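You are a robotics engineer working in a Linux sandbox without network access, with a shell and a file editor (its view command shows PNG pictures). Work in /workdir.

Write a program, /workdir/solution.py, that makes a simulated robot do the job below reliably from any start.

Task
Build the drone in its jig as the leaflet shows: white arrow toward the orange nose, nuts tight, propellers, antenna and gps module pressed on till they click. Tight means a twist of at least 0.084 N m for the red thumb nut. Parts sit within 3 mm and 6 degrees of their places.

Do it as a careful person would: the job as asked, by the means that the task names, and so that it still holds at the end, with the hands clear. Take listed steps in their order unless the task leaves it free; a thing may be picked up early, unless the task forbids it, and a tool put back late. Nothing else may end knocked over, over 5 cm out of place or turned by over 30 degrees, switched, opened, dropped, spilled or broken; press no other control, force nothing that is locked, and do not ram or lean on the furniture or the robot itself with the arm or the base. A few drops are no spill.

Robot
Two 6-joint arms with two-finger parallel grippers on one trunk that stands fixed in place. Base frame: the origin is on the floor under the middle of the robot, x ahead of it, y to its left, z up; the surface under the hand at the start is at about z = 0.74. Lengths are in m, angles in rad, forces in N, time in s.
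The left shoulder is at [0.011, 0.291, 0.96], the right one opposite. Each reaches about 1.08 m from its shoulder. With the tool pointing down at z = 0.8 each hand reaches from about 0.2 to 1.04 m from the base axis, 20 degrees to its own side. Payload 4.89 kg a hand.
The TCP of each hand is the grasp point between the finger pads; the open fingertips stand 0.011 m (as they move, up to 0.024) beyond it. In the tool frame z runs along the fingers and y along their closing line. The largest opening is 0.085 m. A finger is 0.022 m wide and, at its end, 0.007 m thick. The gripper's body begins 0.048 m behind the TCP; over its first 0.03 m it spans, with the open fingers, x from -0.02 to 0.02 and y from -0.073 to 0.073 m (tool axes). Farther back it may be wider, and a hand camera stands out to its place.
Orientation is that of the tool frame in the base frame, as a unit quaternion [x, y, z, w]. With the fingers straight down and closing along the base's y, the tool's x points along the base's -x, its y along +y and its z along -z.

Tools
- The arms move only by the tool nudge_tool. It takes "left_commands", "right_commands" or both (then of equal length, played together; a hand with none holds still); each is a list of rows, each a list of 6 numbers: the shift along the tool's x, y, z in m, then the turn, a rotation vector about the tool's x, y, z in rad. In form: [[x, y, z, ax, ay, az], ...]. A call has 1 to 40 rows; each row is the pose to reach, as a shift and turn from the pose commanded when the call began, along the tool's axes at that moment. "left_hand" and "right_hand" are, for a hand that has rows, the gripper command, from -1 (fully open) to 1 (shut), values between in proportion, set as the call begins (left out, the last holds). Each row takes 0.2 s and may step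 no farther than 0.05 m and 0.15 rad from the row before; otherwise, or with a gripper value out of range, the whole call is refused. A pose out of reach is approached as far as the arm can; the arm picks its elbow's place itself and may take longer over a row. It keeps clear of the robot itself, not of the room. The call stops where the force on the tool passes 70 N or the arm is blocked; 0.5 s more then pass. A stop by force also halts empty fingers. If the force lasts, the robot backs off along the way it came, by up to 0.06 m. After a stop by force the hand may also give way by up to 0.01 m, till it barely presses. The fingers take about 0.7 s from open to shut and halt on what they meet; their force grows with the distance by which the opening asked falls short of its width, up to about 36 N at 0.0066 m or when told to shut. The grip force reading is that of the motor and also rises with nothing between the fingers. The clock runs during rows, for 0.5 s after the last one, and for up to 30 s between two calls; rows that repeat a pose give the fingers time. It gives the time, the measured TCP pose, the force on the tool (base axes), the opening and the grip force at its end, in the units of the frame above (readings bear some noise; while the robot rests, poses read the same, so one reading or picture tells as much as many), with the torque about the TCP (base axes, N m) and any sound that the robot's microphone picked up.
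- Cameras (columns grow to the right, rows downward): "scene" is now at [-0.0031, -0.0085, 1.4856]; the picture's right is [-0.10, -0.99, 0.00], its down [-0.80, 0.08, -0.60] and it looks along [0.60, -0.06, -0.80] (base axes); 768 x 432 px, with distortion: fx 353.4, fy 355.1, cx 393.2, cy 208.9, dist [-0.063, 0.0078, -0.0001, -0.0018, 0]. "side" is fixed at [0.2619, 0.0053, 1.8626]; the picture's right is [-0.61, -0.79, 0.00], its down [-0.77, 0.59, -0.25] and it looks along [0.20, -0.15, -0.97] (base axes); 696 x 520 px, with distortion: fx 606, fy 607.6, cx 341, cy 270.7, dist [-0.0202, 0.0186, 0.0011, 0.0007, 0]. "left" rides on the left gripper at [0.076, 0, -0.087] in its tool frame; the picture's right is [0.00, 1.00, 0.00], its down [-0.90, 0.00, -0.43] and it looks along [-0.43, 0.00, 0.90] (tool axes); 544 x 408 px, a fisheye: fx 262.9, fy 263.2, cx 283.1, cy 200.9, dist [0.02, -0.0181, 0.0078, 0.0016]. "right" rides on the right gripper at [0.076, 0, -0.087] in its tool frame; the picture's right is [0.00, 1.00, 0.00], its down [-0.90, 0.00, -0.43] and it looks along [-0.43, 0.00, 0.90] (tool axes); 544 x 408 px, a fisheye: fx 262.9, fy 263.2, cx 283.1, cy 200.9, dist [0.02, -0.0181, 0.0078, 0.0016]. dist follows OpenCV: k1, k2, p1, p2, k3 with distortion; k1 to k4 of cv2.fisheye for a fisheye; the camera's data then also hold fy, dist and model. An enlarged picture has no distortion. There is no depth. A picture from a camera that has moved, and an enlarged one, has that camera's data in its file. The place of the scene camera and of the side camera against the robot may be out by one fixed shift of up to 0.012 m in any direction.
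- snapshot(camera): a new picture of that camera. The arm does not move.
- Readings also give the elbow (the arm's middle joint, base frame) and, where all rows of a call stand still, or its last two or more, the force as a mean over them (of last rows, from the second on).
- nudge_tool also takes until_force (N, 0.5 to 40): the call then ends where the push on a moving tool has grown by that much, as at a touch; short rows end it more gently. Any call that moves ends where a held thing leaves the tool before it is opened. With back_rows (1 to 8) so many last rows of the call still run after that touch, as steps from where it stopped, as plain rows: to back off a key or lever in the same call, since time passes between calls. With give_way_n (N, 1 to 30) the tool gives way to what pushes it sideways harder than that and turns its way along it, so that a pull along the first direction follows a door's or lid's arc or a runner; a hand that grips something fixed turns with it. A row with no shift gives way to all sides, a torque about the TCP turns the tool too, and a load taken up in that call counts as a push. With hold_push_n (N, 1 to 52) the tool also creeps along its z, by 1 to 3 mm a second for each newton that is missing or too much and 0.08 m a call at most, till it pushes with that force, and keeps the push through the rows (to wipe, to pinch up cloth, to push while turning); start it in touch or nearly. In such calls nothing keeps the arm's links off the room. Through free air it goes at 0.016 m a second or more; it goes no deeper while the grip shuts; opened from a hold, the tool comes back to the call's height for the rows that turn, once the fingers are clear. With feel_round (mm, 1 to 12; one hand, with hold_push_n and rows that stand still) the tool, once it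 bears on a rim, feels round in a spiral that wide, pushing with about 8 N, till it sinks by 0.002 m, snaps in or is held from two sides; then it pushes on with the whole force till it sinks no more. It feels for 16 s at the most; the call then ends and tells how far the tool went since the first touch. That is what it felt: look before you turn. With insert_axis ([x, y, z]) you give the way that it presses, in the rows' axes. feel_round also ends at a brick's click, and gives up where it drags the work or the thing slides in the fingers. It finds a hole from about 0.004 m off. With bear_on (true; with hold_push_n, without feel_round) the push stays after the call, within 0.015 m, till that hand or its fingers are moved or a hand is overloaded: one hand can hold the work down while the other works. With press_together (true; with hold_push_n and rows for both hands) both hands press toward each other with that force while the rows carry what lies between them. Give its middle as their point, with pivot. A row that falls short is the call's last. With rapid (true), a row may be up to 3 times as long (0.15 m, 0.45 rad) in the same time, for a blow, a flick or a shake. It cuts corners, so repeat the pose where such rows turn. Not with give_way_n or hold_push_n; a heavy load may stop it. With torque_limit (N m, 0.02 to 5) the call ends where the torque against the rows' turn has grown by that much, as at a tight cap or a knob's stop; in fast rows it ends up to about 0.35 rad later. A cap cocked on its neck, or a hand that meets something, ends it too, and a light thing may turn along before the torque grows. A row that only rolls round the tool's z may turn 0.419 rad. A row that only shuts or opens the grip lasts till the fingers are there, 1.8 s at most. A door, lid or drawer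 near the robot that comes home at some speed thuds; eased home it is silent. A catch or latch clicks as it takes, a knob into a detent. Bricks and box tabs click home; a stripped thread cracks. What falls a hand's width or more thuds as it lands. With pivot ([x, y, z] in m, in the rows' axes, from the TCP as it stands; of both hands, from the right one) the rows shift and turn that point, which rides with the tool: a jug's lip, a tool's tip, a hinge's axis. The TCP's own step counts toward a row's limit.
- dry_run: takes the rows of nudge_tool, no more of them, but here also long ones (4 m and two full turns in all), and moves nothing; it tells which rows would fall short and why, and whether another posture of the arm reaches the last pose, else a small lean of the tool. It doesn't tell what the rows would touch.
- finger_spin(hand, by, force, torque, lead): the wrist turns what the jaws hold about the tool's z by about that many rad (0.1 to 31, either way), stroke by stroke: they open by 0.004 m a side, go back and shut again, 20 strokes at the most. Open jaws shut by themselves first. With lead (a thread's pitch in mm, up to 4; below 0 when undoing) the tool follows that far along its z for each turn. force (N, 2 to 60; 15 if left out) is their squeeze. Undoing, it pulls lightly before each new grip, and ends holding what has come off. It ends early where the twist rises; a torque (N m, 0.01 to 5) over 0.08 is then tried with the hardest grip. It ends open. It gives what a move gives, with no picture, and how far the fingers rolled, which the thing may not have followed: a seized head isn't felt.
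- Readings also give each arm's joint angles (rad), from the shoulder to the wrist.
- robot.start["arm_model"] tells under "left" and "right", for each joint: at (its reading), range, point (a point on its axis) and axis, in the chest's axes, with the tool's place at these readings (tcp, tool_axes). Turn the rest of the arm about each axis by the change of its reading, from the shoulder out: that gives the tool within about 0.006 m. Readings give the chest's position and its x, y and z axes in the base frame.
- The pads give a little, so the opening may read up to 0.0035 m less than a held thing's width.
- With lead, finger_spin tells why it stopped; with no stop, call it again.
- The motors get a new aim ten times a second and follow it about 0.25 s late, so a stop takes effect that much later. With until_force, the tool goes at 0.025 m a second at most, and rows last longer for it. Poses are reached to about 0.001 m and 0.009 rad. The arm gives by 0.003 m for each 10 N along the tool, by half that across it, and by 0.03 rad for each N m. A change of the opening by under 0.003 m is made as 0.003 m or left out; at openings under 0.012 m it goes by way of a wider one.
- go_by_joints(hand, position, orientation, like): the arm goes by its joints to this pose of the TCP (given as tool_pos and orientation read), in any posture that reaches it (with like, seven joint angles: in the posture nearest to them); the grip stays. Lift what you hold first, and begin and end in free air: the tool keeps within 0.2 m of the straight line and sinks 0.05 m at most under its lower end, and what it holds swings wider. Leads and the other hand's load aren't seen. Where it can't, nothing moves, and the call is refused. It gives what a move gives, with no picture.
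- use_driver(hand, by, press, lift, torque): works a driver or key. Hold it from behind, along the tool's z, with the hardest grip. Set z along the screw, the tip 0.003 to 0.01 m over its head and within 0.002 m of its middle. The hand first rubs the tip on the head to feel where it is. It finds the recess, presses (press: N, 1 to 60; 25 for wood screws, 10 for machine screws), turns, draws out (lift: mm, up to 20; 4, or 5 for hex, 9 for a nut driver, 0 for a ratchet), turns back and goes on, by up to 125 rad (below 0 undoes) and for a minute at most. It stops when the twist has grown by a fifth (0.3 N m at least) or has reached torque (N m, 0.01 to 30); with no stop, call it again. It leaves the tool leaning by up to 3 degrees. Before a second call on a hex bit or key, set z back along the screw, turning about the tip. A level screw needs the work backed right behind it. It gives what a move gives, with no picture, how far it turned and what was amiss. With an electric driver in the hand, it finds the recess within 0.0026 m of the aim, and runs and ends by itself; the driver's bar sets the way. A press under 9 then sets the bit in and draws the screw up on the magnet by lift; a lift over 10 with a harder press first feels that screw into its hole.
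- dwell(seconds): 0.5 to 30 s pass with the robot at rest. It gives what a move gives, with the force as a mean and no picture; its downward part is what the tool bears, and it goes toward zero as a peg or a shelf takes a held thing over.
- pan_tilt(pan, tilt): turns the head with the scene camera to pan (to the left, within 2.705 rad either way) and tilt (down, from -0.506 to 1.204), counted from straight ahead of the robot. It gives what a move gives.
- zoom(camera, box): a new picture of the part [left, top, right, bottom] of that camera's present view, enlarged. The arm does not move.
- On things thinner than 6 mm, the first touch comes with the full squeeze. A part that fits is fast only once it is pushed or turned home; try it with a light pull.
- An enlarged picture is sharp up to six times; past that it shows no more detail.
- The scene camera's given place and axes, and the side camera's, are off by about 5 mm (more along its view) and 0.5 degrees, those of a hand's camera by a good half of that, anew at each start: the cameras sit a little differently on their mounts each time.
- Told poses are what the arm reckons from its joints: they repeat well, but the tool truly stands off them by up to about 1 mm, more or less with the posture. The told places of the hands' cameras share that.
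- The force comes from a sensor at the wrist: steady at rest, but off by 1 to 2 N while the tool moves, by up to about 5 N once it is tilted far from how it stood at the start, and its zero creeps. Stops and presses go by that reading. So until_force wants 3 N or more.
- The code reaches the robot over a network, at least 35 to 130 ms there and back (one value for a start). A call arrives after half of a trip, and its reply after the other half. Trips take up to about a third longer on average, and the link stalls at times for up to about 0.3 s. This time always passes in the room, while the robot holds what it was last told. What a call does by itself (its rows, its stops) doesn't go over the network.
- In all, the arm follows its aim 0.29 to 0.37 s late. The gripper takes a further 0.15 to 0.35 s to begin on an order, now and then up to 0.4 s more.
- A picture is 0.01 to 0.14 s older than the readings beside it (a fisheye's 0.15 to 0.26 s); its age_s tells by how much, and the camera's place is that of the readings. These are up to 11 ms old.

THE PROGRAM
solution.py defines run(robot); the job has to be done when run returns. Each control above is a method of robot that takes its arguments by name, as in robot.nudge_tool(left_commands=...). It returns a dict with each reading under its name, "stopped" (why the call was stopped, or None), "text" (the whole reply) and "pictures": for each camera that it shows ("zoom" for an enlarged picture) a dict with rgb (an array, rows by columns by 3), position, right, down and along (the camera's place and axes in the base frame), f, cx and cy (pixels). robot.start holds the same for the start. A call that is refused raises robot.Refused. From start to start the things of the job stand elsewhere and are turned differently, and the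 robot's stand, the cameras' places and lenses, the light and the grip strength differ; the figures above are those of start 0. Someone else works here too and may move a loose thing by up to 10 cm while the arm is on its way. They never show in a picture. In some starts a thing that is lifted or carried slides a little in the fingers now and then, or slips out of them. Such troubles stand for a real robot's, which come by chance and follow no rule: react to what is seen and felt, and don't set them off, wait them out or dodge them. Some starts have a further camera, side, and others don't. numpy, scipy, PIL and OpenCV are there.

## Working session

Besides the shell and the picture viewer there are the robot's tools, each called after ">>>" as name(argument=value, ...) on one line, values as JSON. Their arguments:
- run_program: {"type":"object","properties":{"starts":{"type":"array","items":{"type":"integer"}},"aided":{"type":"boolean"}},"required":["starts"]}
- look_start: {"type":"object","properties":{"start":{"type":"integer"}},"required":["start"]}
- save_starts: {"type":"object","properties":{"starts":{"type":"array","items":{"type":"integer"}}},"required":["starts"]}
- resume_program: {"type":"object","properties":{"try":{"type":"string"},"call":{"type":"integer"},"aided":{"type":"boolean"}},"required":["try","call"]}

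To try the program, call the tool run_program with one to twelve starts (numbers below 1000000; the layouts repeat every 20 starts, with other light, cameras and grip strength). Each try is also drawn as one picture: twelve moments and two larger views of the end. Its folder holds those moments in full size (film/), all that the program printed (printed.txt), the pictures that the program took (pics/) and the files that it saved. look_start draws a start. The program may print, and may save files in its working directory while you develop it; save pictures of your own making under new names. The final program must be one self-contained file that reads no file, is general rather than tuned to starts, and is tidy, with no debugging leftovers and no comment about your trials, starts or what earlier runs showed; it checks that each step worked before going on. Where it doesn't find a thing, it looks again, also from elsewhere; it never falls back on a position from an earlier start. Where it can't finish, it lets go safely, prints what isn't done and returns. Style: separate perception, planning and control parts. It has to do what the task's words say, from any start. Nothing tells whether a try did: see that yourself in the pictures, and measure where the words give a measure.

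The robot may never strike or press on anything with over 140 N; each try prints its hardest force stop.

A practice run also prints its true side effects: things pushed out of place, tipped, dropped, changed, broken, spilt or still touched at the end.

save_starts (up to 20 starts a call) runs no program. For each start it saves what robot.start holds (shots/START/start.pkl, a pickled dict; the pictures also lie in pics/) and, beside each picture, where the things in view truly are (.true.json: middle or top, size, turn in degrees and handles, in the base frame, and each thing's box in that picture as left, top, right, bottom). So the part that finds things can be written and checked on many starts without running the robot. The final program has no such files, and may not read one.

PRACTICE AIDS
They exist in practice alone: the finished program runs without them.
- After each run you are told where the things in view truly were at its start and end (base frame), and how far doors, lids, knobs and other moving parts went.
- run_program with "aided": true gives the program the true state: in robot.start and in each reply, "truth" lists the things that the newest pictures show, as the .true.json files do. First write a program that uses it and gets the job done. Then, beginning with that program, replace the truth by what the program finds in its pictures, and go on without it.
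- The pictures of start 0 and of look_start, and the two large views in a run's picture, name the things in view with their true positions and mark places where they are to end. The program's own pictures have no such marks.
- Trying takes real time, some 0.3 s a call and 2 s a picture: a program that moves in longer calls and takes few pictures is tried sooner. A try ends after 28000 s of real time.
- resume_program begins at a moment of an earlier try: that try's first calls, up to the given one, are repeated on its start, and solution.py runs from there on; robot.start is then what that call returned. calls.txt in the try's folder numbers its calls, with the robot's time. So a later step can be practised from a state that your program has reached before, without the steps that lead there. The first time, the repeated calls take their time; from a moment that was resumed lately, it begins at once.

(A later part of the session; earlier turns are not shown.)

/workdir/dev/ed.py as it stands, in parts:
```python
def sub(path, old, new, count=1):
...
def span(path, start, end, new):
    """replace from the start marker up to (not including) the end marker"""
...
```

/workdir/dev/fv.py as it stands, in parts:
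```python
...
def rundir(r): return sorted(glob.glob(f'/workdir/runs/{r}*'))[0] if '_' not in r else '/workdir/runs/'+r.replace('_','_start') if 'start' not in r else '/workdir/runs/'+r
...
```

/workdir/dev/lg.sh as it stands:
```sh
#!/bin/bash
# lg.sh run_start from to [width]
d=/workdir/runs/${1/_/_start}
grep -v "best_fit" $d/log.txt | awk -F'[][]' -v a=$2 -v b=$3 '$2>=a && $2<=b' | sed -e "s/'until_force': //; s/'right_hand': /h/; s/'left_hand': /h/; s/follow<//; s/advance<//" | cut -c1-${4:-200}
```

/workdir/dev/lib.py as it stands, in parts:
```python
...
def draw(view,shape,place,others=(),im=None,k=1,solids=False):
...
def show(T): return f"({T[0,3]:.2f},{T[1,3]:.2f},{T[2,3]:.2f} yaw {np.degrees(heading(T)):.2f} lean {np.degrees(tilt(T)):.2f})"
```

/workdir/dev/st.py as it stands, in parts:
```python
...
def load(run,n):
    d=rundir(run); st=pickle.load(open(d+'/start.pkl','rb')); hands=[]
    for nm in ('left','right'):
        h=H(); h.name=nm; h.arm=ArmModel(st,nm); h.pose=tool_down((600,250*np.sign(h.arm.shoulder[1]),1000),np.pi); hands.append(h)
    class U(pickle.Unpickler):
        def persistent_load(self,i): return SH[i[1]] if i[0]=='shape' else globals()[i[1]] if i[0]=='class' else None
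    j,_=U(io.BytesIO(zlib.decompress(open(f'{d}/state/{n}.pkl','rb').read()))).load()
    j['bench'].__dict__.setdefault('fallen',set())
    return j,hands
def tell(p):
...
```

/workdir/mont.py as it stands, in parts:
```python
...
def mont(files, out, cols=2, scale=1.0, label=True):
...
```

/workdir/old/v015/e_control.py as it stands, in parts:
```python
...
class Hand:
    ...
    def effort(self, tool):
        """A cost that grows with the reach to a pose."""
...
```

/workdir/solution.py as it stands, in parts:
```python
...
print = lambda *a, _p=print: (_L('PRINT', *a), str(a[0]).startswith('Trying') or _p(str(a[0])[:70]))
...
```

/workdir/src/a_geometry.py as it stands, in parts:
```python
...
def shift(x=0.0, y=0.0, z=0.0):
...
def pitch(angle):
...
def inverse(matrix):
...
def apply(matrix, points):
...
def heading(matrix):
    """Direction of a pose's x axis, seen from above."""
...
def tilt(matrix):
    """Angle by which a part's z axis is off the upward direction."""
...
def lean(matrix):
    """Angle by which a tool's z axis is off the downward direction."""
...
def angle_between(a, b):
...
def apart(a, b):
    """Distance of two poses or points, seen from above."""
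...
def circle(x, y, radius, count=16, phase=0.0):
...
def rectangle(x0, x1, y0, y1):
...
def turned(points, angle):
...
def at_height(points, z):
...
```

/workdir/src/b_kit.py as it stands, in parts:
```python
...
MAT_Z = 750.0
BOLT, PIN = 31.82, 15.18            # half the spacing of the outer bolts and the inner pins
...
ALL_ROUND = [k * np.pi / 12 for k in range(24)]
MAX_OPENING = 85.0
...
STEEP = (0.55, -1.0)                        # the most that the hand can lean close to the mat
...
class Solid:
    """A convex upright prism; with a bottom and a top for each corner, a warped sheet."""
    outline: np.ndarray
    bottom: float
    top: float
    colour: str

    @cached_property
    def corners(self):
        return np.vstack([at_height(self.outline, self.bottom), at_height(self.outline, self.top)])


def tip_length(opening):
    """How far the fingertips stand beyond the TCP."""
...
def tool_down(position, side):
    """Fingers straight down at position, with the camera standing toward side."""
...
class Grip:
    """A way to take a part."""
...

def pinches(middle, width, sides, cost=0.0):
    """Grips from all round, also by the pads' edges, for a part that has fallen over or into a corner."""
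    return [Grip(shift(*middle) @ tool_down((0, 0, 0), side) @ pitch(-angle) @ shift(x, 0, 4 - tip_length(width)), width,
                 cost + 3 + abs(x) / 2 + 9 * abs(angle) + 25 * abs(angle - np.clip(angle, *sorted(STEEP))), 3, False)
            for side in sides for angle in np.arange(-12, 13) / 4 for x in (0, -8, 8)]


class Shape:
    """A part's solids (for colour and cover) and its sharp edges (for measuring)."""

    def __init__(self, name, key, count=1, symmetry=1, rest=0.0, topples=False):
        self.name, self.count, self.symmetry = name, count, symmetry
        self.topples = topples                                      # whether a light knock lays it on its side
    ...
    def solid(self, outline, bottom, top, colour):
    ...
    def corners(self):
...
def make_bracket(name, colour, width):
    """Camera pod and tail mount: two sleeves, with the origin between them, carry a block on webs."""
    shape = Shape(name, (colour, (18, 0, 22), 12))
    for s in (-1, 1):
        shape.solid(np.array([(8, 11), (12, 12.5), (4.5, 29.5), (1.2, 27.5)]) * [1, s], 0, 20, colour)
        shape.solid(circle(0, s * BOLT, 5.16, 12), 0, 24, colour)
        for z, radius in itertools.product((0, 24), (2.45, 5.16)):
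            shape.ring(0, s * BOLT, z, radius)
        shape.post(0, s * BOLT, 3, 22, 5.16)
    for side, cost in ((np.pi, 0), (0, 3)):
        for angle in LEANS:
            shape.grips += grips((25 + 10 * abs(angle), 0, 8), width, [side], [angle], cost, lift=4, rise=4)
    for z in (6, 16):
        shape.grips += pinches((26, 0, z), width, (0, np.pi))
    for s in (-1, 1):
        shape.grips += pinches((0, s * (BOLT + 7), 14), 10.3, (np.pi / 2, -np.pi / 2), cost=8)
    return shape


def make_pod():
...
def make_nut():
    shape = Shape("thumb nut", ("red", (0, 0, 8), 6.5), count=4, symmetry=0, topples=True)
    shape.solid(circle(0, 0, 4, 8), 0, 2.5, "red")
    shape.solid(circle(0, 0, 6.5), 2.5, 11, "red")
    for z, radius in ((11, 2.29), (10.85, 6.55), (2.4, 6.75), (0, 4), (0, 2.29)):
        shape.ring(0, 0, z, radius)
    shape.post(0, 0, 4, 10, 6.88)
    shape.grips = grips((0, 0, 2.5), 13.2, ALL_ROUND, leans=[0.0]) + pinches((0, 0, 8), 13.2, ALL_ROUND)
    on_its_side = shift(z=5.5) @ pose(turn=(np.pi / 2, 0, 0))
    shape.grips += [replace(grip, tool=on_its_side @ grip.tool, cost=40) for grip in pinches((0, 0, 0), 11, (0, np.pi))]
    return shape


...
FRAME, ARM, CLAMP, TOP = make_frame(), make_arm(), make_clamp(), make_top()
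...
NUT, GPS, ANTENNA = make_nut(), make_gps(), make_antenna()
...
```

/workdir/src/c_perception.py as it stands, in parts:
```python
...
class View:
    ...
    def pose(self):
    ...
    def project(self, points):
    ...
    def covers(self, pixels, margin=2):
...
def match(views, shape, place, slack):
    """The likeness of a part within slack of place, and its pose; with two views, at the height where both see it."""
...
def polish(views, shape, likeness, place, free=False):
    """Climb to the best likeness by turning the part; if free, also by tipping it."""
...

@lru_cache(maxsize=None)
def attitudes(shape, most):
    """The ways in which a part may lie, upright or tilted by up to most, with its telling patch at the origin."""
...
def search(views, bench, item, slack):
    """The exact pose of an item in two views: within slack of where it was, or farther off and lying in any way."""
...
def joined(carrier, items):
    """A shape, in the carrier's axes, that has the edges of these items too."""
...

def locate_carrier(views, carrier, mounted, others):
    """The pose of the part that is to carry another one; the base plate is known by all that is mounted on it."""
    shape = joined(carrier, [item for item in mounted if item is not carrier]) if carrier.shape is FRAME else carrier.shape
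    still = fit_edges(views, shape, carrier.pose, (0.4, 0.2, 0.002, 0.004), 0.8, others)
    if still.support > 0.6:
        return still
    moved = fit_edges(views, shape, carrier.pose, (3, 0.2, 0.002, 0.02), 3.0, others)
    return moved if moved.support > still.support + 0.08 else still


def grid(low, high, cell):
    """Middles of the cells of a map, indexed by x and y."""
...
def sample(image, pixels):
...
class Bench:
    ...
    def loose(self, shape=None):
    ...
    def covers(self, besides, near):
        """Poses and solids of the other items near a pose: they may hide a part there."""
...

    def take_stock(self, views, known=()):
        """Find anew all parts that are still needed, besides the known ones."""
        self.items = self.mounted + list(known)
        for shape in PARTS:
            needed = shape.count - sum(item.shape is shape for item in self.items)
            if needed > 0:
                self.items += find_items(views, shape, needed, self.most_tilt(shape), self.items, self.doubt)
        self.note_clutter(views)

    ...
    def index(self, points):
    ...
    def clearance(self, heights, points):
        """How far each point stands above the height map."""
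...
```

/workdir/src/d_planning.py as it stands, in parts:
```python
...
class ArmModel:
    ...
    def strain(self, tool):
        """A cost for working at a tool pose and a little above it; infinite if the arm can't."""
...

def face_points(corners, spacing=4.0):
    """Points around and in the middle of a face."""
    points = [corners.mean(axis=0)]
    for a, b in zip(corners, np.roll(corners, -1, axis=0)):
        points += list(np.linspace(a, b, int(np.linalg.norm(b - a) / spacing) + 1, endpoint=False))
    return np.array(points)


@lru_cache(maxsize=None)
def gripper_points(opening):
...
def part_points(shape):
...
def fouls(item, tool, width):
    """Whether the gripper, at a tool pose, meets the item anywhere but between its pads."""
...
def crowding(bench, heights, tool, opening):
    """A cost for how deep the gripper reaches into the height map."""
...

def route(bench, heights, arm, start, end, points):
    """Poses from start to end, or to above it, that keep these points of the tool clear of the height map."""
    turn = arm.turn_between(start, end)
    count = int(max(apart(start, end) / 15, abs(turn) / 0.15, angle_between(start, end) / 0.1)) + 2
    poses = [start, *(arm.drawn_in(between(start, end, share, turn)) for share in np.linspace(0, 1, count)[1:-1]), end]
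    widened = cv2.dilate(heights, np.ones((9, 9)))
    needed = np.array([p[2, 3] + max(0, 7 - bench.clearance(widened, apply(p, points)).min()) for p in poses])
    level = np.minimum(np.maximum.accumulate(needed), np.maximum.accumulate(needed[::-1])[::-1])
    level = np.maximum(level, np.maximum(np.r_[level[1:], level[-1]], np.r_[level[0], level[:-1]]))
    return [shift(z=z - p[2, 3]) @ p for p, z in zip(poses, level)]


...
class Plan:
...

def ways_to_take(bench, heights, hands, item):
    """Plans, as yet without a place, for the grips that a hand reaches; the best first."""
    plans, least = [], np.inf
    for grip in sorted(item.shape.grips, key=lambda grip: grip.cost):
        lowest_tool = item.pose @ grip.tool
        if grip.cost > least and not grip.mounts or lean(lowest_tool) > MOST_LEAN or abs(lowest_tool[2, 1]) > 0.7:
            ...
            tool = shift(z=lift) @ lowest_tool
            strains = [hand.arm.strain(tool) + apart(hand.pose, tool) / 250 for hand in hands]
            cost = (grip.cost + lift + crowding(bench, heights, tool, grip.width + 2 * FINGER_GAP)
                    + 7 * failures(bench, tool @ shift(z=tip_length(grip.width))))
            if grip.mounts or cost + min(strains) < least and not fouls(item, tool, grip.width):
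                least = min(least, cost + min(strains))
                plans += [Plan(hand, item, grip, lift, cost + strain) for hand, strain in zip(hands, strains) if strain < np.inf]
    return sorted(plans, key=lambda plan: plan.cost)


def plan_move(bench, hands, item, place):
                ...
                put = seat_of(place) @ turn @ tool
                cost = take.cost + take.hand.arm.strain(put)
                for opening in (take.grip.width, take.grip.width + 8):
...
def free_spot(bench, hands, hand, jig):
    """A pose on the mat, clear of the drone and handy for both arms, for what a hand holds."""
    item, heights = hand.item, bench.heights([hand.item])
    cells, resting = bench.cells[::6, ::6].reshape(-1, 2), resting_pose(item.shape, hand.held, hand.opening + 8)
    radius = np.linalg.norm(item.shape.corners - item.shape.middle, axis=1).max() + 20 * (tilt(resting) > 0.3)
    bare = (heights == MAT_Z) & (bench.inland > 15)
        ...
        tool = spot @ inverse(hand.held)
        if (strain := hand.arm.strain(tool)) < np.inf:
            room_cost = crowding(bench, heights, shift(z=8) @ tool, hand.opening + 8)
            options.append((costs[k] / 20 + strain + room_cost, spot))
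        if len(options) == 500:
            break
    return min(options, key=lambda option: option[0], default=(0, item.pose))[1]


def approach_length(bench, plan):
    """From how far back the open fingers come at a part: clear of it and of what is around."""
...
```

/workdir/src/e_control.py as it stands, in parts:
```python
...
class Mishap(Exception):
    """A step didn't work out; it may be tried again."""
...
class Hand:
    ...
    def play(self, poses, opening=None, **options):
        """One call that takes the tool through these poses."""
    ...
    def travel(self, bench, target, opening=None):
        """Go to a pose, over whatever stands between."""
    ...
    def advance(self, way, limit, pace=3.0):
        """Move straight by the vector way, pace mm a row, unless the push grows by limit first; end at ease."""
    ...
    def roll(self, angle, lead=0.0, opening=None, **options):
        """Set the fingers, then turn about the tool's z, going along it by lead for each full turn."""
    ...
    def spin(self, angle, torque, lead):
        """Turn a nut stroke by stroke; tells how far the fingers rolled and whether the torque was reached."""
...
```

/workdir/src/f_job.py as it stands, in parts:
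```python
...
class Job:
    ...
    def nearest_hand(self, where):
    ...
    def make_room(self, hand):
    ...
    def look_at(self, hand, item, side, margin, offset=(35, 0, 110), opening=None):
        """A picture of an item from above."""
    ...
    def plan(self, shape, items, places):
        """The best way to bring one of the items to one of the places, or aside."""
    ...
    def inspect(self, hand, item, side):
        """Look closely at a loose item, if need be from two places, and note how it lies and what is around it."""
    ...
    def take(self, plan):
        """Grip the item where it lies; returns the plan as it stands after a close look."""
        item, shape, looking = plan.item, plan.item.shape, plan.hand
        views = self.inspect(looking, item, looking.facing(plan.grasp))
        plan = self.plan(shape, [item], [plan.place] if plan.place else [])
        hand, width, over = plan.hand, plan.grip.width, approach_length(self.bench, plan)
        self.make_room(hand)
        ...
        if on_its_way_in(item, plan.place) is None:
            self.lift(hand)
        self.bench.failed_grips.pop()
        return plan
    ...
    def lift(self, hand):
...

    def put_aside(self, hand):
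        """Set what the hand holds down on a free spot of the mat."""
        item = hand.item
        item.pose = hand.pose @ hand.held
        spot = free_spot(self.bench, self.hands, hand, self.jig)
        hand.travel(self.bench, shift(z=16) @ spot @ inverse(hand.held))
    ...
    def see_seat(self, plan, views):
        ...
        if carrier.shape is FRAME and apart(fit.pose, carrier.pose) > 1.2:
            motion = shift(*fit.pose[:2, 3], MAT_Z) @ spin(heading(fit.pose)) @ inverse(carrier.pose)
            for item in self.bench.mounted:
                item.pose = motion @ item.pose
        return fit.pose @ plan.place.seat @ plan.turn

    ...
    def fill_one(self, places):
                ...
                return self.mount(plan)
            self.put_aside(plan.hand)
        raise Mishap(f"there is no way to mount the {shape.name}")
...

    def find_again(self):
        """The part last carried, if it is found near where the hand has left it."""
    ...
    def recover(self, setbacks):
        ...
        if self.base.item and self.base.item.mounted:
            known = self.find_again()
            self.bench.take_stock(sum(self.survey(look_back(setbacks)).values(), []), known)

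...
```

View /tmp/a.png

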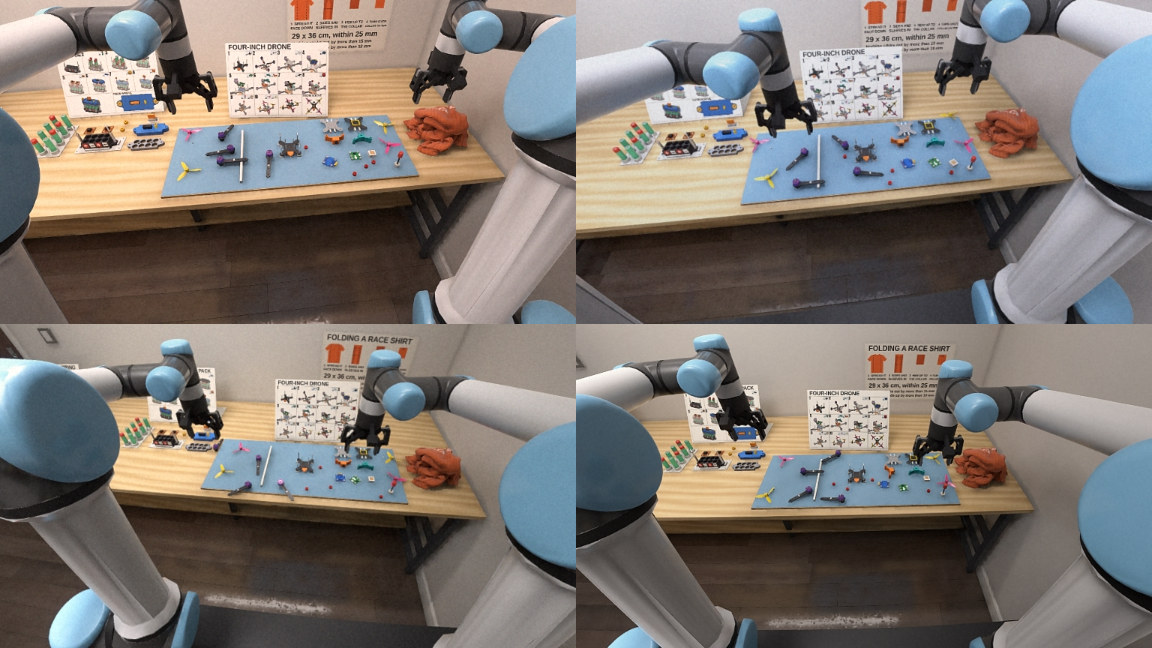

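```bash
cd /workdir/dev; cat > e6.py <<'EOF'
from ed import *
# --- kit: more ways to pinch a bracket
sub('b','''def pinches(middle, width, sides, cost=0.0):
    """Grips from all round, also by the pads' edges, for a part that has fallen over or into a corner."""
    return [Grip(shift(*middle) @ tool_down((0, 0, 0), side) @ pitch(-angle) @ shift(x, 0, 4 - tip_length(width)), width,
                 cost + 3 + abs(x) / 2 + 9 * abs(angle) + 25 * abs(angle - np.clip(angle, *sorted(STEEP))), 3, False)
            for side in sides for angle in np.arange(-12, 13) / 4 for x in (0, -8, 8)]
''','''def pinches(middle, width, sides, cost=0.0):
    """Grips from all round, also by the pads' edges, for a part that has fallen over or into a corner."""
    return [Grip(tool_down(middle, side) @ pitch(-angle) @ shift(x, 0, 4 - tip_length(width)), width,
                 cost + 3 + abs(x) / 2 + 9 * abs(angle) + 25 * abs(angle - np.clip(angle, *sorted(STEEP))), 3, False)
            for side in sides for angle in np.arange(-12, 13) / 4 for x in (0, -8, 8)]


def end_pinches(middle, length):
    """Grips on the top and the underside of a part that lies on its side."""
    on_its_side = shift(*middle) @ pose(turn=(np.pi / 2, 0, 0))
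    return [replace(grip, tool=on_its_side @ grip.tool, cost=60) for grip in pinches((0, 0, 0), length, (0, np.pi))]
''')
sub('b','''    on_its_side = shift(z=5.5) @ pose(turn=(np.pi / 2, 0, 0))
    shape.grips += [replace(grip, tool=on_its_side @ grip.tool, cost=40) for grip in pinches((0, 0, 0), 11, (0, np.pi))]
''','''    shape.grips += end_pinches((0, 0, 5.5), 11)
''')
sub('b','''        shape.grips += pinches((0, s * (BOLT + 7), 14), 10.3, (np.pi / 2, -np.pi / 2), cost=8)
''','''        shape.grips += pinches((0, s * (BOLT + 7), 14), 10.3, (np.pi / 2, -np.pi / 2), cost=8)
        shape.grips += end_pinches((0, s * BOLT, 12), 24)
    shape.grips += pinches((0, 0, 12), 2 * BOLT + 10.3, (0, np.pi), cost=8)
''')
# --- perception: find a pushed drone
sub('c','''def locate_carrier(views, carrier, mounted, others):''','''def match_drone(view, frame, mounted):
    """The likeness and rough pose of the base plate with all that is mounted on it, should the jig have been pushed."""
    drone = copy(FRAME)
    drone.solids = [Solid(apply(place, at_height(solid.outline, 0))[:, :2], solid.bottom + place[2, 3],
                          solid.top + place[2, 3], solid.colour)
                    for item in mounted for place in [inverse(frame.pose) @ item.pose] for solid in item.shape.solids]
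    return polish([view], drone, *match([view], drone, frame.pose, 40))


def locate_carrier(views, carrier, mounted, others):''')
sub('c','''    def take_stock(self, views, known=()):''','''    def move_drone(self, old, new):
        """Follow a push that has taken the base plate from one pose to another."""
        motion = shift(*new[:2, 3], MAT_Z) @ spin(heading(new)) @ inverse(old)
        for item in self.mounted:
            item.pose = motion @ item.pose

    def take_stock(self, views, known=()):''')
# --- planning
span('d','def face_points(','@lru_cache(maxsize=None)\ndef gripper_points','''def face_points(corners, spacing=4.0):
    """Points around a face and, more sparsely, on it."""
    middle = corners.mean(axis=0)
    rim = np.vstack([np.linspace(a, b, int(np.linalg.norm(b - a) / spacing) + 1, endpoint=False)
                     for a, b in zip(corners, np.roll(corners, -1, axis=0))])
    return np.vstack([rim, middle, (rim[::2] + middle) / 2] if np.ptp(rim, axis=0).max() > 30 else [rim, middle])


''')
sub('d','''def route(bench, heights''','''def effort(bench, hand, tool):
    """A cost for working at a tool pose: the arm's strain, and how far its wrist may swing toward the other arm."""
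    across = hand.side * (bench.mat[:, 1].mean() - tool[1, 3]) + 300 * np.sin(lean(tool))
    return hand.arm.strain(tool) + max(0, across - 200) / 4


def route(bench, heights''')
sub('d','strains = [hand.arm.strain(tool) + apart(hand.pose, tool) / 250 for hand in hands]','efforts = [effort(bench, hand, tool) + apart(hand.pose, tool) / 250 for hand in hands]')
sub('d','''            if grip.mounts or cost + min(strains) < least and not fouls(item, tool, grip.width):
                least = min(least, cost + min(strains))
                plans += [Plan(hand, item, grip, lift, cost + strain) for hand, strain in zip(hands, strains) if strain < np.inf]
    return sorted(plans, key=lambda plan: plan.cost)''','''            if grip.mounts or cost + min(efforts) < least and not fouls(item, tool, grip.width):
                least = min(least, cost + min(efforts))
                plans += [Plan(hand, item, grip, lift, cost + more) for hand, more in zip(hands, efforts)]
    return sorted((plan for plan in plans if plan.cost < np.inf), key=lambda plan: plan.cost)''')
sub('d','cost = take.cost + take.hand.arm.strain(put)','cost = take.cost + effort(bench, take.hand, put)')
sub('d','''        if (strain := hand.arm.strain(tool)) < np.inf:
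            room_cost = crowding(bench, heights, shift(z=8) @ tool, hand.opening + 8)
            options.append((costs[k] / 20 + strain + room_cost, spot))
        if len(options) == 500:
            break
''','''        if (cost := effort(bench, hand, tool)) < 25:
            options.append((cost + costs[k] / 20 + crowding(bench, heights, shift(z=8) @ tool, hand.opening + 8), spot))
        if len(options) == 500:
            break
''')
sub('d','"""A pose on the mat, clear of the drone and handy for both arms, for what a hand holds."""','"""A pose on the mat, clear of the drone and handy for these hands, for what one of them holds."""')
sub('d','''def approach_length(bench, plan):''','''def plan_rake(bench, hand, item):
    """A tool pose at which the shut fingertips bear on a hemmed-in item, and the way to draw it into the open."""
    heights, with_item = bench.heights([item]), bench.heights()
    body, middle = apply(item.pose, part_points(item.shape)), apply(item.pose, item.shape.middle)
    soles, options = grid((-10, -6), (11, 7), 2.0).reshape(-1, 2), []
    for offset, side in itertools.product(grid((-24, -24), (25, 25), 4.0).reshape(-1, 2), ALL_ROUND[::2]):
        under = middle[:2] + offset + turned(soles, side)
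        tops = sample(with_item, bench.index(under))
        bearing = (tops > tops.max() - 1) & (tops > sample(heights, bench.index(under)))
        if bearing.sum() >= 6:
            tool = tool_down((*middle[:2] + offset, tops.max() + tip_length(0)), side)
            options.append((effort(bench, hand, tool) + crowding(bench, heights, tool, 0) - bearing.mean()
                            + apart(under[bearing].mean(axis=0), middle) / 5, tool))
    cost, tool = min(options, key=lambda option: option[0], default=(np.inf, None))

    def hindrance(way):
        return sum(crowding(bench, heights, shift(*way * share) @ tool, 0)
                   + 40 * np.clip(-2 - bench.clearance(heights, body + way * share), 0, 8).mean()
                   for share in (0.2, 0.4, 0.7, 1))

    return (tool, min(at_height(circle(0, 0, 45, 24), 0), key=hindrance)) if cost < np.inf else None


def approach_length(bench, plan):''')
# --- job
sub('f','''    def put_aside(self, hand):
        """Set what the hand holds down on a free spot of the mat."""''','''    def rake(self, item):
        """Draw an item out of a corner where the fingers don't get round it."""
        hand = self.nearest_hand(item.pose)
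        self.inspect(hand, item, np.pi)
        self.bench.failed_grips, self.in_work = [], item
        if found := plan_rake(self.bench, hand, item):
            tool, way = found
            hand.travel(self.bench, shift(z=15) @ tool, 0)
            hand.advance(np.array([0, 0, -22.0]), 3, pace=1.5)
            hand.play([shift(z=-1) @ hand.pose])
            start = hand.pose
            hand.advance(way, 12)
            item.pose = shift(*(hand.pose - start)[:3, 3] / 2) @ item.pose
        raise Mishap(f"the {item.shape.name} was hemmed in")

    def put_aside(self, hand, takers):
        """Set what the hand holds down on a free spot of the mat, within reach of the takers."""''')
sub('f','spot = free_spot(self.bench, self.hands, hand, self.jig)','spot = free_spot(self.bench, takers, hand, self.jig)')
sub('f','self.put_aside(plan.hand)','self.put_aside(plan.hand, self.hands)')
sub('f','''                self.lift(hand)
                self.put_aside(hand)''','''                self.lift(hand)
                self.put_aside(hand, [hand])''')
sub('f','''        item, shape, looking = plan.item, plan.item.shape, plan.hand
''','''        item, shape, looking = plan.item, plan.item.shape, plan.hand
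        if hemmed_in(self.bench, item):
            self.rake(item)
''')
sub('d','''def ways_to_take(''','''def hemmed_in(bench, item):
    """Whether several grips in a row have failed on a loose item that lies low beside something."""
    middle, radius = apply(item.pose, item.shape.middle), item.shape.radius
    return middle[2] < MAT_Z + 25 and sum(apart(tips, middle) < radius + 8 for tips in bench.failed_grips) >= 3


def ways_to_take(''')
sub('d','radius = np.linalg.norm(item.shape.corners - item.shape.middle, axis=1).max() + 20 * (tilt(resting) > 0.3)','radius = item.shape.radius + 20 * (tilt(resting) > 0.3)')
sub('b','''    @cached_property
    def stubby(self):''','''    @cached_property
    def radius(self):
        return np.linalg.norm(self.corners - self.middle, axis=1).max()

    @cached_property
    def stubby(self):''')
sub('f','''            motion = shift(*fit.pose[:2, 3], MAT_Z) @ spin(heading(fit.pose)) @ inverse(carrier.pose)
            for item in self.bench.mounted:
                item.pose = motion @ item.pose
''','''            self.bench.move_drone(carrier.pose, fit.pose)
''')
sub('f','''    def find_again(self):''','''    def find_drone(self):
        """Look whether the jig has been pushed; if so, the bench's map follows it."""
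        frame, hand = self.base.item, self.nearest_hand(self.jig)
        self.make_room(hand)
        view = self.look_at(hand, frame, np.pi, 90, offset=(35, 0, 150), opening=MAX_OPENING)
        likeness, rough = match_drone(view, frame, self.bench.mounted)
        if likeness > 0.4 and (apart(rough, self.jig) > 2.5 or angle_between(rough, self.jig) > 0.04):
            self.bench.move_drone(self.jig, rough)
        fit = locate_carrier([view], frame, self.bench.mounted, self.bench.covers(frame, self.jig))
        if fit.support > 0.35 and (apart(fit.pose, self.jig) > 1.2 or angle_between(fit.pose, self.jig) > 0.012):
            self.bench.move_drone(self.jig, fit.pose)

    def find_again(self):''')
sub('f','''            known = self.find_again()
''','''            self.find_drone()
            known = self.find_again()
''')
EOF
python3 e6.py; cat > c12.py <<'EOF'
from c5 import *
for run,n0,ns in (('020_25',464,(491,493,551,553,519)),('020_46',471,(472,474)),('020_44',335,(336,338)),('020_39',25,(39,41))):
  R=Run(run)
  for n in ns:
    j,_=load(run,n0); b=j['bench']; fr=b.mounted[0]; v=R.view(n); t0=time.time(); old=fr.pose
    l,r=match_drone(v,fr,b.mounted); 
    if l>.4 and (apart(r,fr.pose)>2.5 or angle_between(r,fr.pose)>.04): b.move_drone(fr.pose,r)
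    f=locate_carrier([v],fr,b.mounted,b.covers(fr,fr.pose))
    print(run,n,show(old),round(l,2),show(r),round(f.support,2),show(f.pose),f'{time.time()-t0:.1f}s')
EOF
python3 c12.py
```

```text
020_25 491 (644.30,80.24,750.00 yaw -179.97 lean 0.00) 0.18 (644.82,79.66,750.00 yaw -179.97 lean 0.00) 0.64 (644.87,80.27,749.91 yaw 179.94 lean 0.07) 0.5s
020_25 493 (644.30,80.24,750.00 yaw -179.97 lean 0.00) 0.18 (644.29,78.89,750.00 yaw -179.97 lean 0.00) 0.63 (644.83,79.38,750.07 yaw -179.99 lean 0.23) 0.3s
020_25 551 (644.30,80.24,750.00 yaw -179.97 lean 0.00) 0.46 (637.13,77.15,750.00 yaw 171.44 lean 0.00) 0.36 (637.64,77.10,751.23 yaw 171.94 lean 0.51) 0.6s
020_25 553 (644.30,80.24,750.00 yaw -179.97 lean 0.00) 0.47 (634.43,78.47,750.00 yaw 171.44 lean 0.00) 0.34 (635.31,78.38,750.75 yaw 171.67 lean 0.62) 0.6s
020_25 519 (644.30,80.24,750.00 yaw -179.97 lean 0.00) 0.52 (639.33,70.84,750.00 yaw 171.44 lean 0.00) 0.36 (638.69,71.76,749.95 yaw 171.87 lean 0.20) 0.5s
020_46 472 (695.13,-20.23,750.00 yaw 179.84 lean 0.00) 0.61 (697.49,-20.23,750.00 yaw 179.84 lean 0.00) 0.72 (696.93,-20.56,750.34 yaw 179.85 lean 0.17) 0.3s
020_46 474 (695.13,-20.23,750.00 yaw 179.84 lean 0.00) 0.23 (695.13,-20.23,750.00 yaw 179.84 lean 0.00) 0.71 (695.24,-20.24,749.78 yaw -179.69 lean 0.34) 0.4s
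020_44 336 (794.98,-22.21,750.00 yaw 179.70 lean 0.00) -0.0 (756.39,-47.20,750.00 yaw 179.70 lean 0.00) 0.0 (794.98,-22.21,750.00 yaw 179.70 lean 0.00) 0.2s
020_44 338 (794.98,-22.21,750.00 yaw 179.70 lean 0.00) 0.37 (795.76,-22.05,750.00 yaw 179.70 lean 0.00) 0.61 (795.88,-21.86,750.09 yaw 179.85 lean 0.31) 0.2s
020_39 39 (644.62,-20.67,750.00 yaw 179.87 lean 0.00) 0.79 (644.61,-19.85,750.00 yaw -178.70 lean 0.00) 0.88 (644.12,-20.39,749.75 yaw -179.94 lean 0.13) 0.0s
020_39 41 (644.62,-20.67,750.00 yaw 179.87 lean 0.00) 0.53 (643.92,-19.71,750.00 yaw -178.70 lean 0.00) 0.9 (643.69,-20.35,749.68 yaw 179.98 lean 0.12) 0.1s
```

```bash
cd /workdir/dev; cat > c12.py <<'EOF'
from c5 import *
ims=[]
for run,n0,ns in (('020_25',464,(551,519,580)),):
  R=Run(run)
  for n in ns:
    j,_=load(run,n0); b=j['bench']; fr=b.mounted[0]; v=R.view(n); t0=time.time(); old=fr.pose
    l,r=match_drone(v,fr,b.mounted); 
    if l>.4 and (apart(r,fr.pose)>2.5 or angle_between(r,fr.pose)>.04): b.move_drone(fr.pose,r)
    f=locate_carrier([v],fr,b.mounted,b.covers(fr,fr.pose))
    print(run,n,show(old),round(l,2),show(r),round(f.support,2),show(f.pose),f'{time.time()-t0:.1f}s')
    im=draw(v,joined(fr,b.mounted[1:]),f.pose,b.covers(fr,fr.pose),k=1); x,y=v.project(f.pose[:3,3])[0]
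    ims.append(im if n!=519 else cv2.resize(cv2.getRectSubPix(im,(272,272),(float(x),float(y))),None,fx=2,fy=2))
mont(ims,'/tmp/a.png',3,label=False)
EOF
python3 c12.py
```

```text
020_25 551 (644.30,80.24,750.00 yaw -179.97 lean 0.00) 0.46 (637.13,77.15,750.00 yaw 171.44 lean 0.00) 0.36 (637.64,77.10,751.23 yaw 171.94 lean 0.51) 0.7s
020_25 519 (644.30,80.24,750.00 yaw -179.97 lean 0.00) 0.52 (639.33,70.84,750.00 yaw 171.44 lean 0.00) 0.36 (638.69,71.76,749.95 yaw 171.87 lean 0.20) 0.6s
020_25 580 (644.30,80.24,750.00 yaw -179.97 lean 0.00) 0.45 (641.29,72.95,750.00 yaw 171.44 lean 0.00) 0.33 (640.62,73.45,750.91 yaw 171.66 lean 0.17) 0.5s
```

View /tmp/a.png

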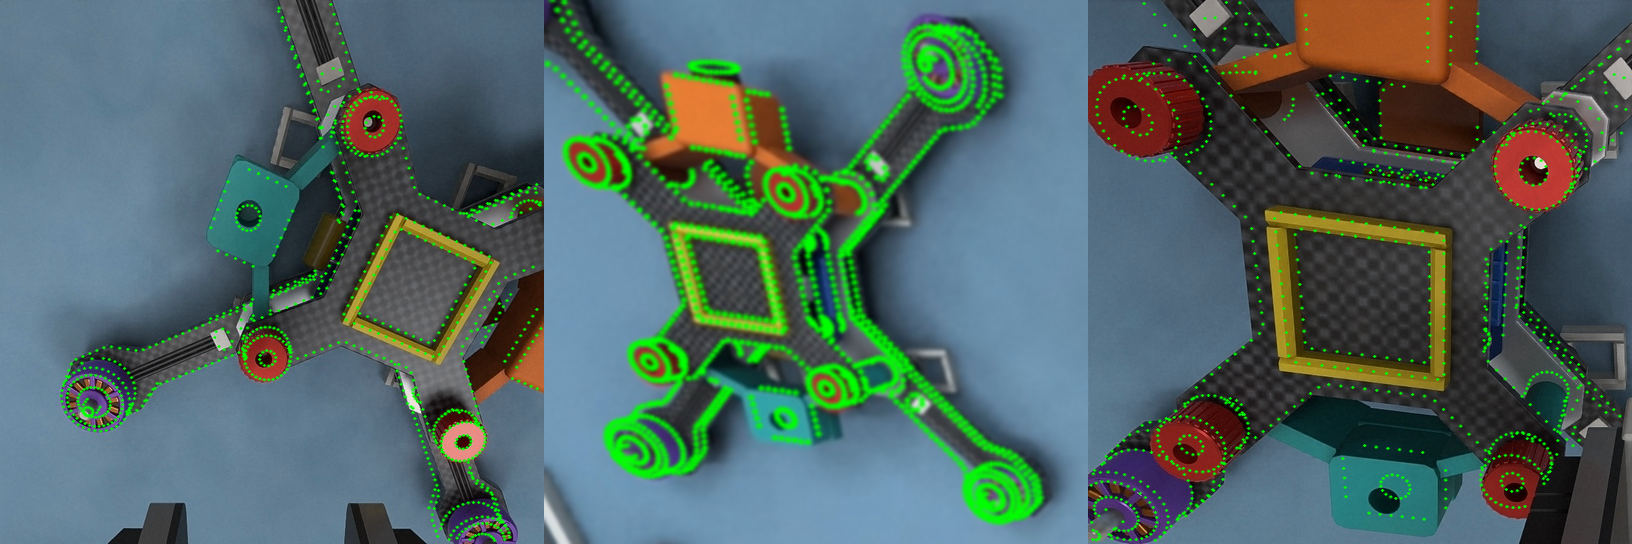

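```bash
cd /workdir/dev; cat > c13.py <<'EOF'
from c5 import *
import re
run='020_25'; j,hands=load(run,500); b=j['bench']; txt=open(rundir(run)+'/texts.txt').read()
def tp(n,h='right'):
    blk=txt[txt.index(f'[{n}] clock'):]; p=eval(re.search(h+r'_tool_pos: (.*)',blk)[1]); q=eval(re.search(h+r'_orientation: (.*)',blk)[1]); T=shift(*1000*np.array(p)); T[:3,:3]=Rotation.from_quat(q).as_matrix(); return T
pts=np.vstack([apply(i.pose,part_points(i.shape)) for i in b.mounted]); names=sum([[i.shape.name]*len(part_points(i.shape)) for i in b.mounted],[])
for n in (501,503,506,509,510):
    T=tp(n); L=apply(inverse(T),pts); G=gripper_points(31); D=cdist(L,G); a,c=np.unravel_index(D.argmin(),D.shape)
    print(n,show(T),round(D.min(),1),names[a],L[a].round(),G[c].round(),'crowd',round(crowding(b,b.heights(),T,31),1))
    if n==506:
        for k in np.argsort(D.min(axis=1))[:400:40]: print('    ',names[k],L[k].round())
it=b.loose(GPS)[0]; b.fallen.add(GPS); P=ways_to_take(b,b.heights([it]),hands,it)
for p in P[:6]: print(tell(p),round(np.degrees(heading(p.grasp))),round(crowding(b,b.heights([it]),p.grasp,31),1),approach_length(b,p))
EOF
python3 c13.py; grep -A12 "^\[506\]" ../runs/020_start25/texts.txt | grep -i "right\|heard" | head -5
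```

```text
501 (564.60,-298.20,1052.60 yaw -179.65 lean 173.23) 363.0 motor arm [ 26. 290. 270.] [11. 24. 23.] crowd 0.0
right_tool_pos: [0.7439, -0.0314, 0.7969]
right_orientation: [0.209, 0.893, -0.087, 0.389]
right_ft_force: [1.2, -0.8, -0.7]Traceback (most recent call last):
  File "/workdir/dev/c13.py", line 8, in <module>
    T=tp(n); L=apply(inverse(T),pts); G=gripper_points(31); D=cdist(L,G); a,c=np.unravel_index(D.argmin(),D.shape)
  File "/workdir/dev/c13.py", line 5, in tp
    blk=txt[txt.index(f'[{n}] clock'):]; p=eval(re.search(h+r'_tool_pos: (.*)',blk)[1]); q=eval(re.search(h+r'_orientation: (.*)',blk)[1]); T=shift(*1000*np.array(p)); T[:3,:3]=Rotation.from_quat(q).as_matrix(); return T
            ~~~~~~~~~^^^^^^^^^^^^^^^^
ValueError: substring not found
```

```bash
cd /workdir/dev; sed -i 's/for n in (501,503,506,509,510)/for n in (502,504,506,509,510)/' c13.py; ./lg.sh 020_25 501 516 150 | grep -v "   fit" | head -16;  python3 c13.py
```

```text
[501] t758 l hover r4  -> (564.4,461.8,1052.4 y180.0 l6.8) F[0.5, -0.9, 0.5] w85.1 
[502] t760 r hover r8  -> (790.3,-16.9,873.1 y-117.2 l0.1) F[-0.1, -0.8, 0.0] w85.1 
[504] t762 r hover r3  -> (814.0,-67.7,868.0 y-117.2 l0.0) F[0.0, -1.3, -0.4] w85.1 
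[506] t769 r travel r10 {h0.271} -> (743.9,-31.4,796.0 y153.4 l47.0) F[1.2, -0.8, -0.7] w31.2 
[507] MISHAP the gps module has moved
[507] PRINT Trying again: the gps module has moved.
[508] t770 r set_fingers<let_go r1 {h0.078} -> (743.9,-31.5,796.0 y153.5 l47.0) F[1.4, -0.4, -0.5] w39.1 
[509] t772 r let_go r3  -> (721.1,-20.4,819.6 y153.5 l47.0) F[1.6, -1.8, -0.8] w39.1 
[510] t774 r hover r8 {h-1.0} -> (807.8,-44.7,894.7 y179.7 l0.3) F[-0.1, -0.8, -0.6] w85.1 
[512] t776 r hover r3 {h-1.0} -> (762.3,-86.3,895.2 y-179.8 l0.4) F[-0.9, -0.5, 0.2] w85.1 
[514] t784 r hover r7 {h-1.0} -> (704.3,-167.5,1090.6 y179.8 l6.5) F[0.2, -0.8, 0.0] w85.1 
502 (790.30,-16.90,874.00 yaw -117.17 lean 179.89) 75.1 motor arm [12. 68. 84.] [11. 24. 23.] crowd 0.0
504 (814.00,-67.70,868.90 yaw -117.17 lean 180.00) 103.6 motor arm [-20. 104.  88.] [-11.  24.  23.] crowd 0.0
506 (743.90,-31.40,796.90 yaw 153.39 lean 133.02) 9.1 motor arm [ 28.  22. -20.] [ 20.  22. -25.] crowd 0.0
     motor arm [ 28.  22. -20.]
     top plate [ 77.  37. -78.]
     thumb nut [ 61.  41. -74.]
     speed controller [105.  38. -80.]
     top plate [ 61.  41. -61.]
     flight controller [ 98.  40. -86.]
     thumb nut [ 64.  45. -77.]
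     motor arm [107.  42. -65.]
     motor arm [37. 22.  1.]
     top plate [ 94.  31. -96.]
509 (721.10,-20.40,820.50 yaw 153.54 lean 133.01) 3.7 top plate [ 98.  15. -70.] [ 95.  15. -72.] crowd 0.0
510 (807.80,-44.70,895.60 yaw 179.66 lean 179.68) 112.1 motor arm [ 83.  50. 105.] [11. 24. 23.] crowd 0.0Traceback (most recent call last):
  File "/workdir/dev/c13.py", line 12, in <module>
    it=b.loose(GPS)[0]; b.fallen.add(GPS); P=ways_to_take(b,b.heights([it]),hands,it)
                                             ~~~~~~~~~~~~^^^^^^^^^^^^^^^^^^^^^^^^^^^^
  File "/workdir/src/d_planning.py", line 205, in ways_to_take
    efforts = [effort(bench, hand, tool) + apart(hand.pose, tool) / 250 for hand in hands]
               ~~~~~~^^^^^^^^^^^^^^^^^^^
  File "/workdir/src/d_planning.py", line 115, in effort
    across = hand.side * (bench.mat[:, 1].mean() - tool[1, 3]) + 300 * np.sin(lean(tool))
             ^^^^^^^^^
AttributeError: 'H' object has no attribute 'side'
```

```bash
cd /workdir/dev; sed -i "s/h=H(); h.name=nm;/h=H(); h.name=nm; h.side=1 if nm=='left' else -1;/" st.py; cat > c14.py <<'EOF'
from lib import *
ims=[]
for s,cam,h in ((1,'scene','left'),(3,'scene','right'),(3,'scene','left')):
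    st=pickle.load(open(f'/workdir/shots/{s}/start.pkl','rb')); p=st['pictures'][cam]
    T=shift(*1000*np.array(st[h+'_tool_pos'])); T[:3,:3]=Rotation.from_quat(st[h+'_orientation']).as_matrix()
    Rm=np.array([p['right'],p['down'],p['along']]); K=np.array([[p['f'],0,p['cx']],[0,p.get('fy',p['f']),p['cy']],[0,0,1.]])
    pr=lambda P: cv2.projectPoints((apply(T,P)-1000*np.array(p['position']))@Rm.T,np.zeros(3),np.zeros(3),K,np.array(p['dist'],float))[0][:,0]
    c=pr(np.array([[30,0,-70.]]))[0]; k=3; im=cv2.resize(cv2.getRectSubPix(p['rgb'][...,::-1].copy(),(150,150),tuple(map(float,c))),None,fx=k,fy=k,interpolation=cv2.INTER_CUBIC)
    im=np.clip(im.astype(float)**0.6*9.2,0,255).astype(np.uint8)
    for q in pr(np.vstack([Solid(rectangle(22,95,-22,22),-110,-72,None).corners,[[76,0,-87],[0,0,0]]])): cv2.circle(im,tuple(((q-c+75)*k).astype(int)),2,(0,255,0),-1)
    ims.append(im)
mont(ims,'/tmp/a.png',3,label=False)
EOF
python3 c14.py
```

```text
(no output)
```

View /tmp/a.png

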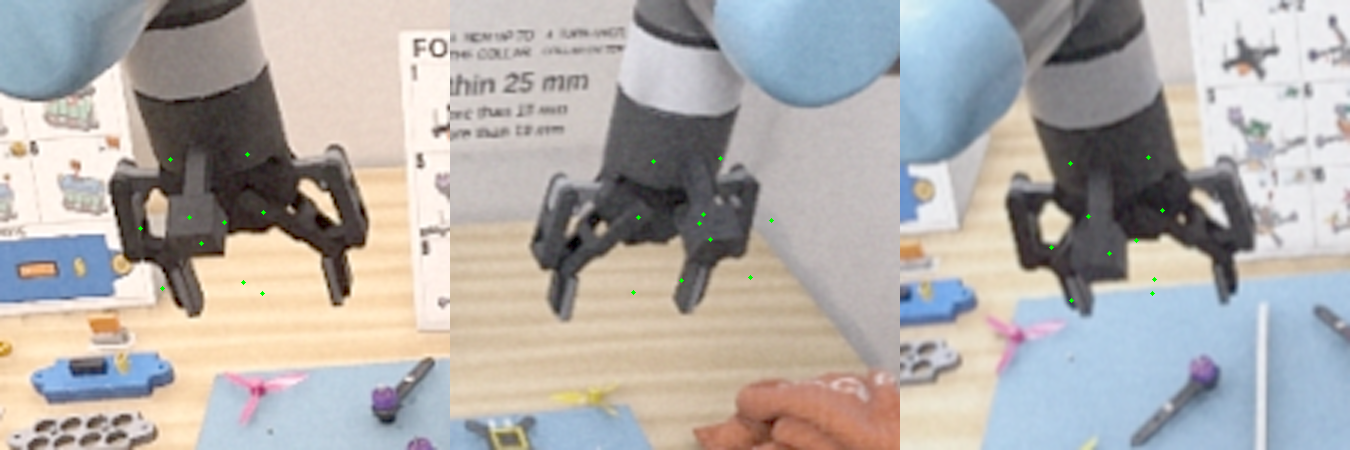

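```bash
cd /workdir/dev; cat > c15.py <<'EOF'
from c5 import *
ims=[]; run='020_25'; R=Run(run); j,_=load(run,500); b=j['bench']; fr=b.mounted[0]
for n in (505,507,511,513):
    v=R.view(n); ims.append(draw(v,joined(fr,b.mounted[1:]),fr.pose,b.covers(fr,fr.pose),k=0.6))
mont(ims,'/tmp/a.png',4,label=False)
EOF
python3 c15.py; awk '/^\[506\]/,/^\[507\]|^\[508\]/' ../runs/020_start25/texts.txt | grep -v "^left\|^chest\|^head" | cut -c1-200 | head -14; grep -n "^50[3-9]\|^ *50[3-9]" ../runs/020_start25/calls.txt | cut -c1-200 | head
```

```text
[506] clock: 768.9
right_tool_pos: [0.7439, -0.0314, 0.7969]
right_orientation: [0.209, 0.893, -0.087, 0.389]
right_ft_force: [1.2, -0.8, -0.7]
right_mean force: [1.38, -0.85, -0.78]
right_wrist_torque: [0.0, 0.06, 0.01]
right_grip_width: 0.0312
right_grasp_force: 0.0
right_joint angles: [0.534, 0.949, 0.0, 1.477, 2.962, 2.225, 0.808]
right_elbow: [0.3539, -0.238, 1.207]
right joints allow a turn about the tool's z of: [2.269, -3.84]
[508] clock: 770.4
503:503 760.2 s zoom
504:504 761.6 s nudge_tool
505:505 761.8 s zoom
506:506 768.9 s nudge_tool
507:507 769.0 s zoom
508:508 770.4 s nudge_tool
509:509 771.8 s nudge_tool
```

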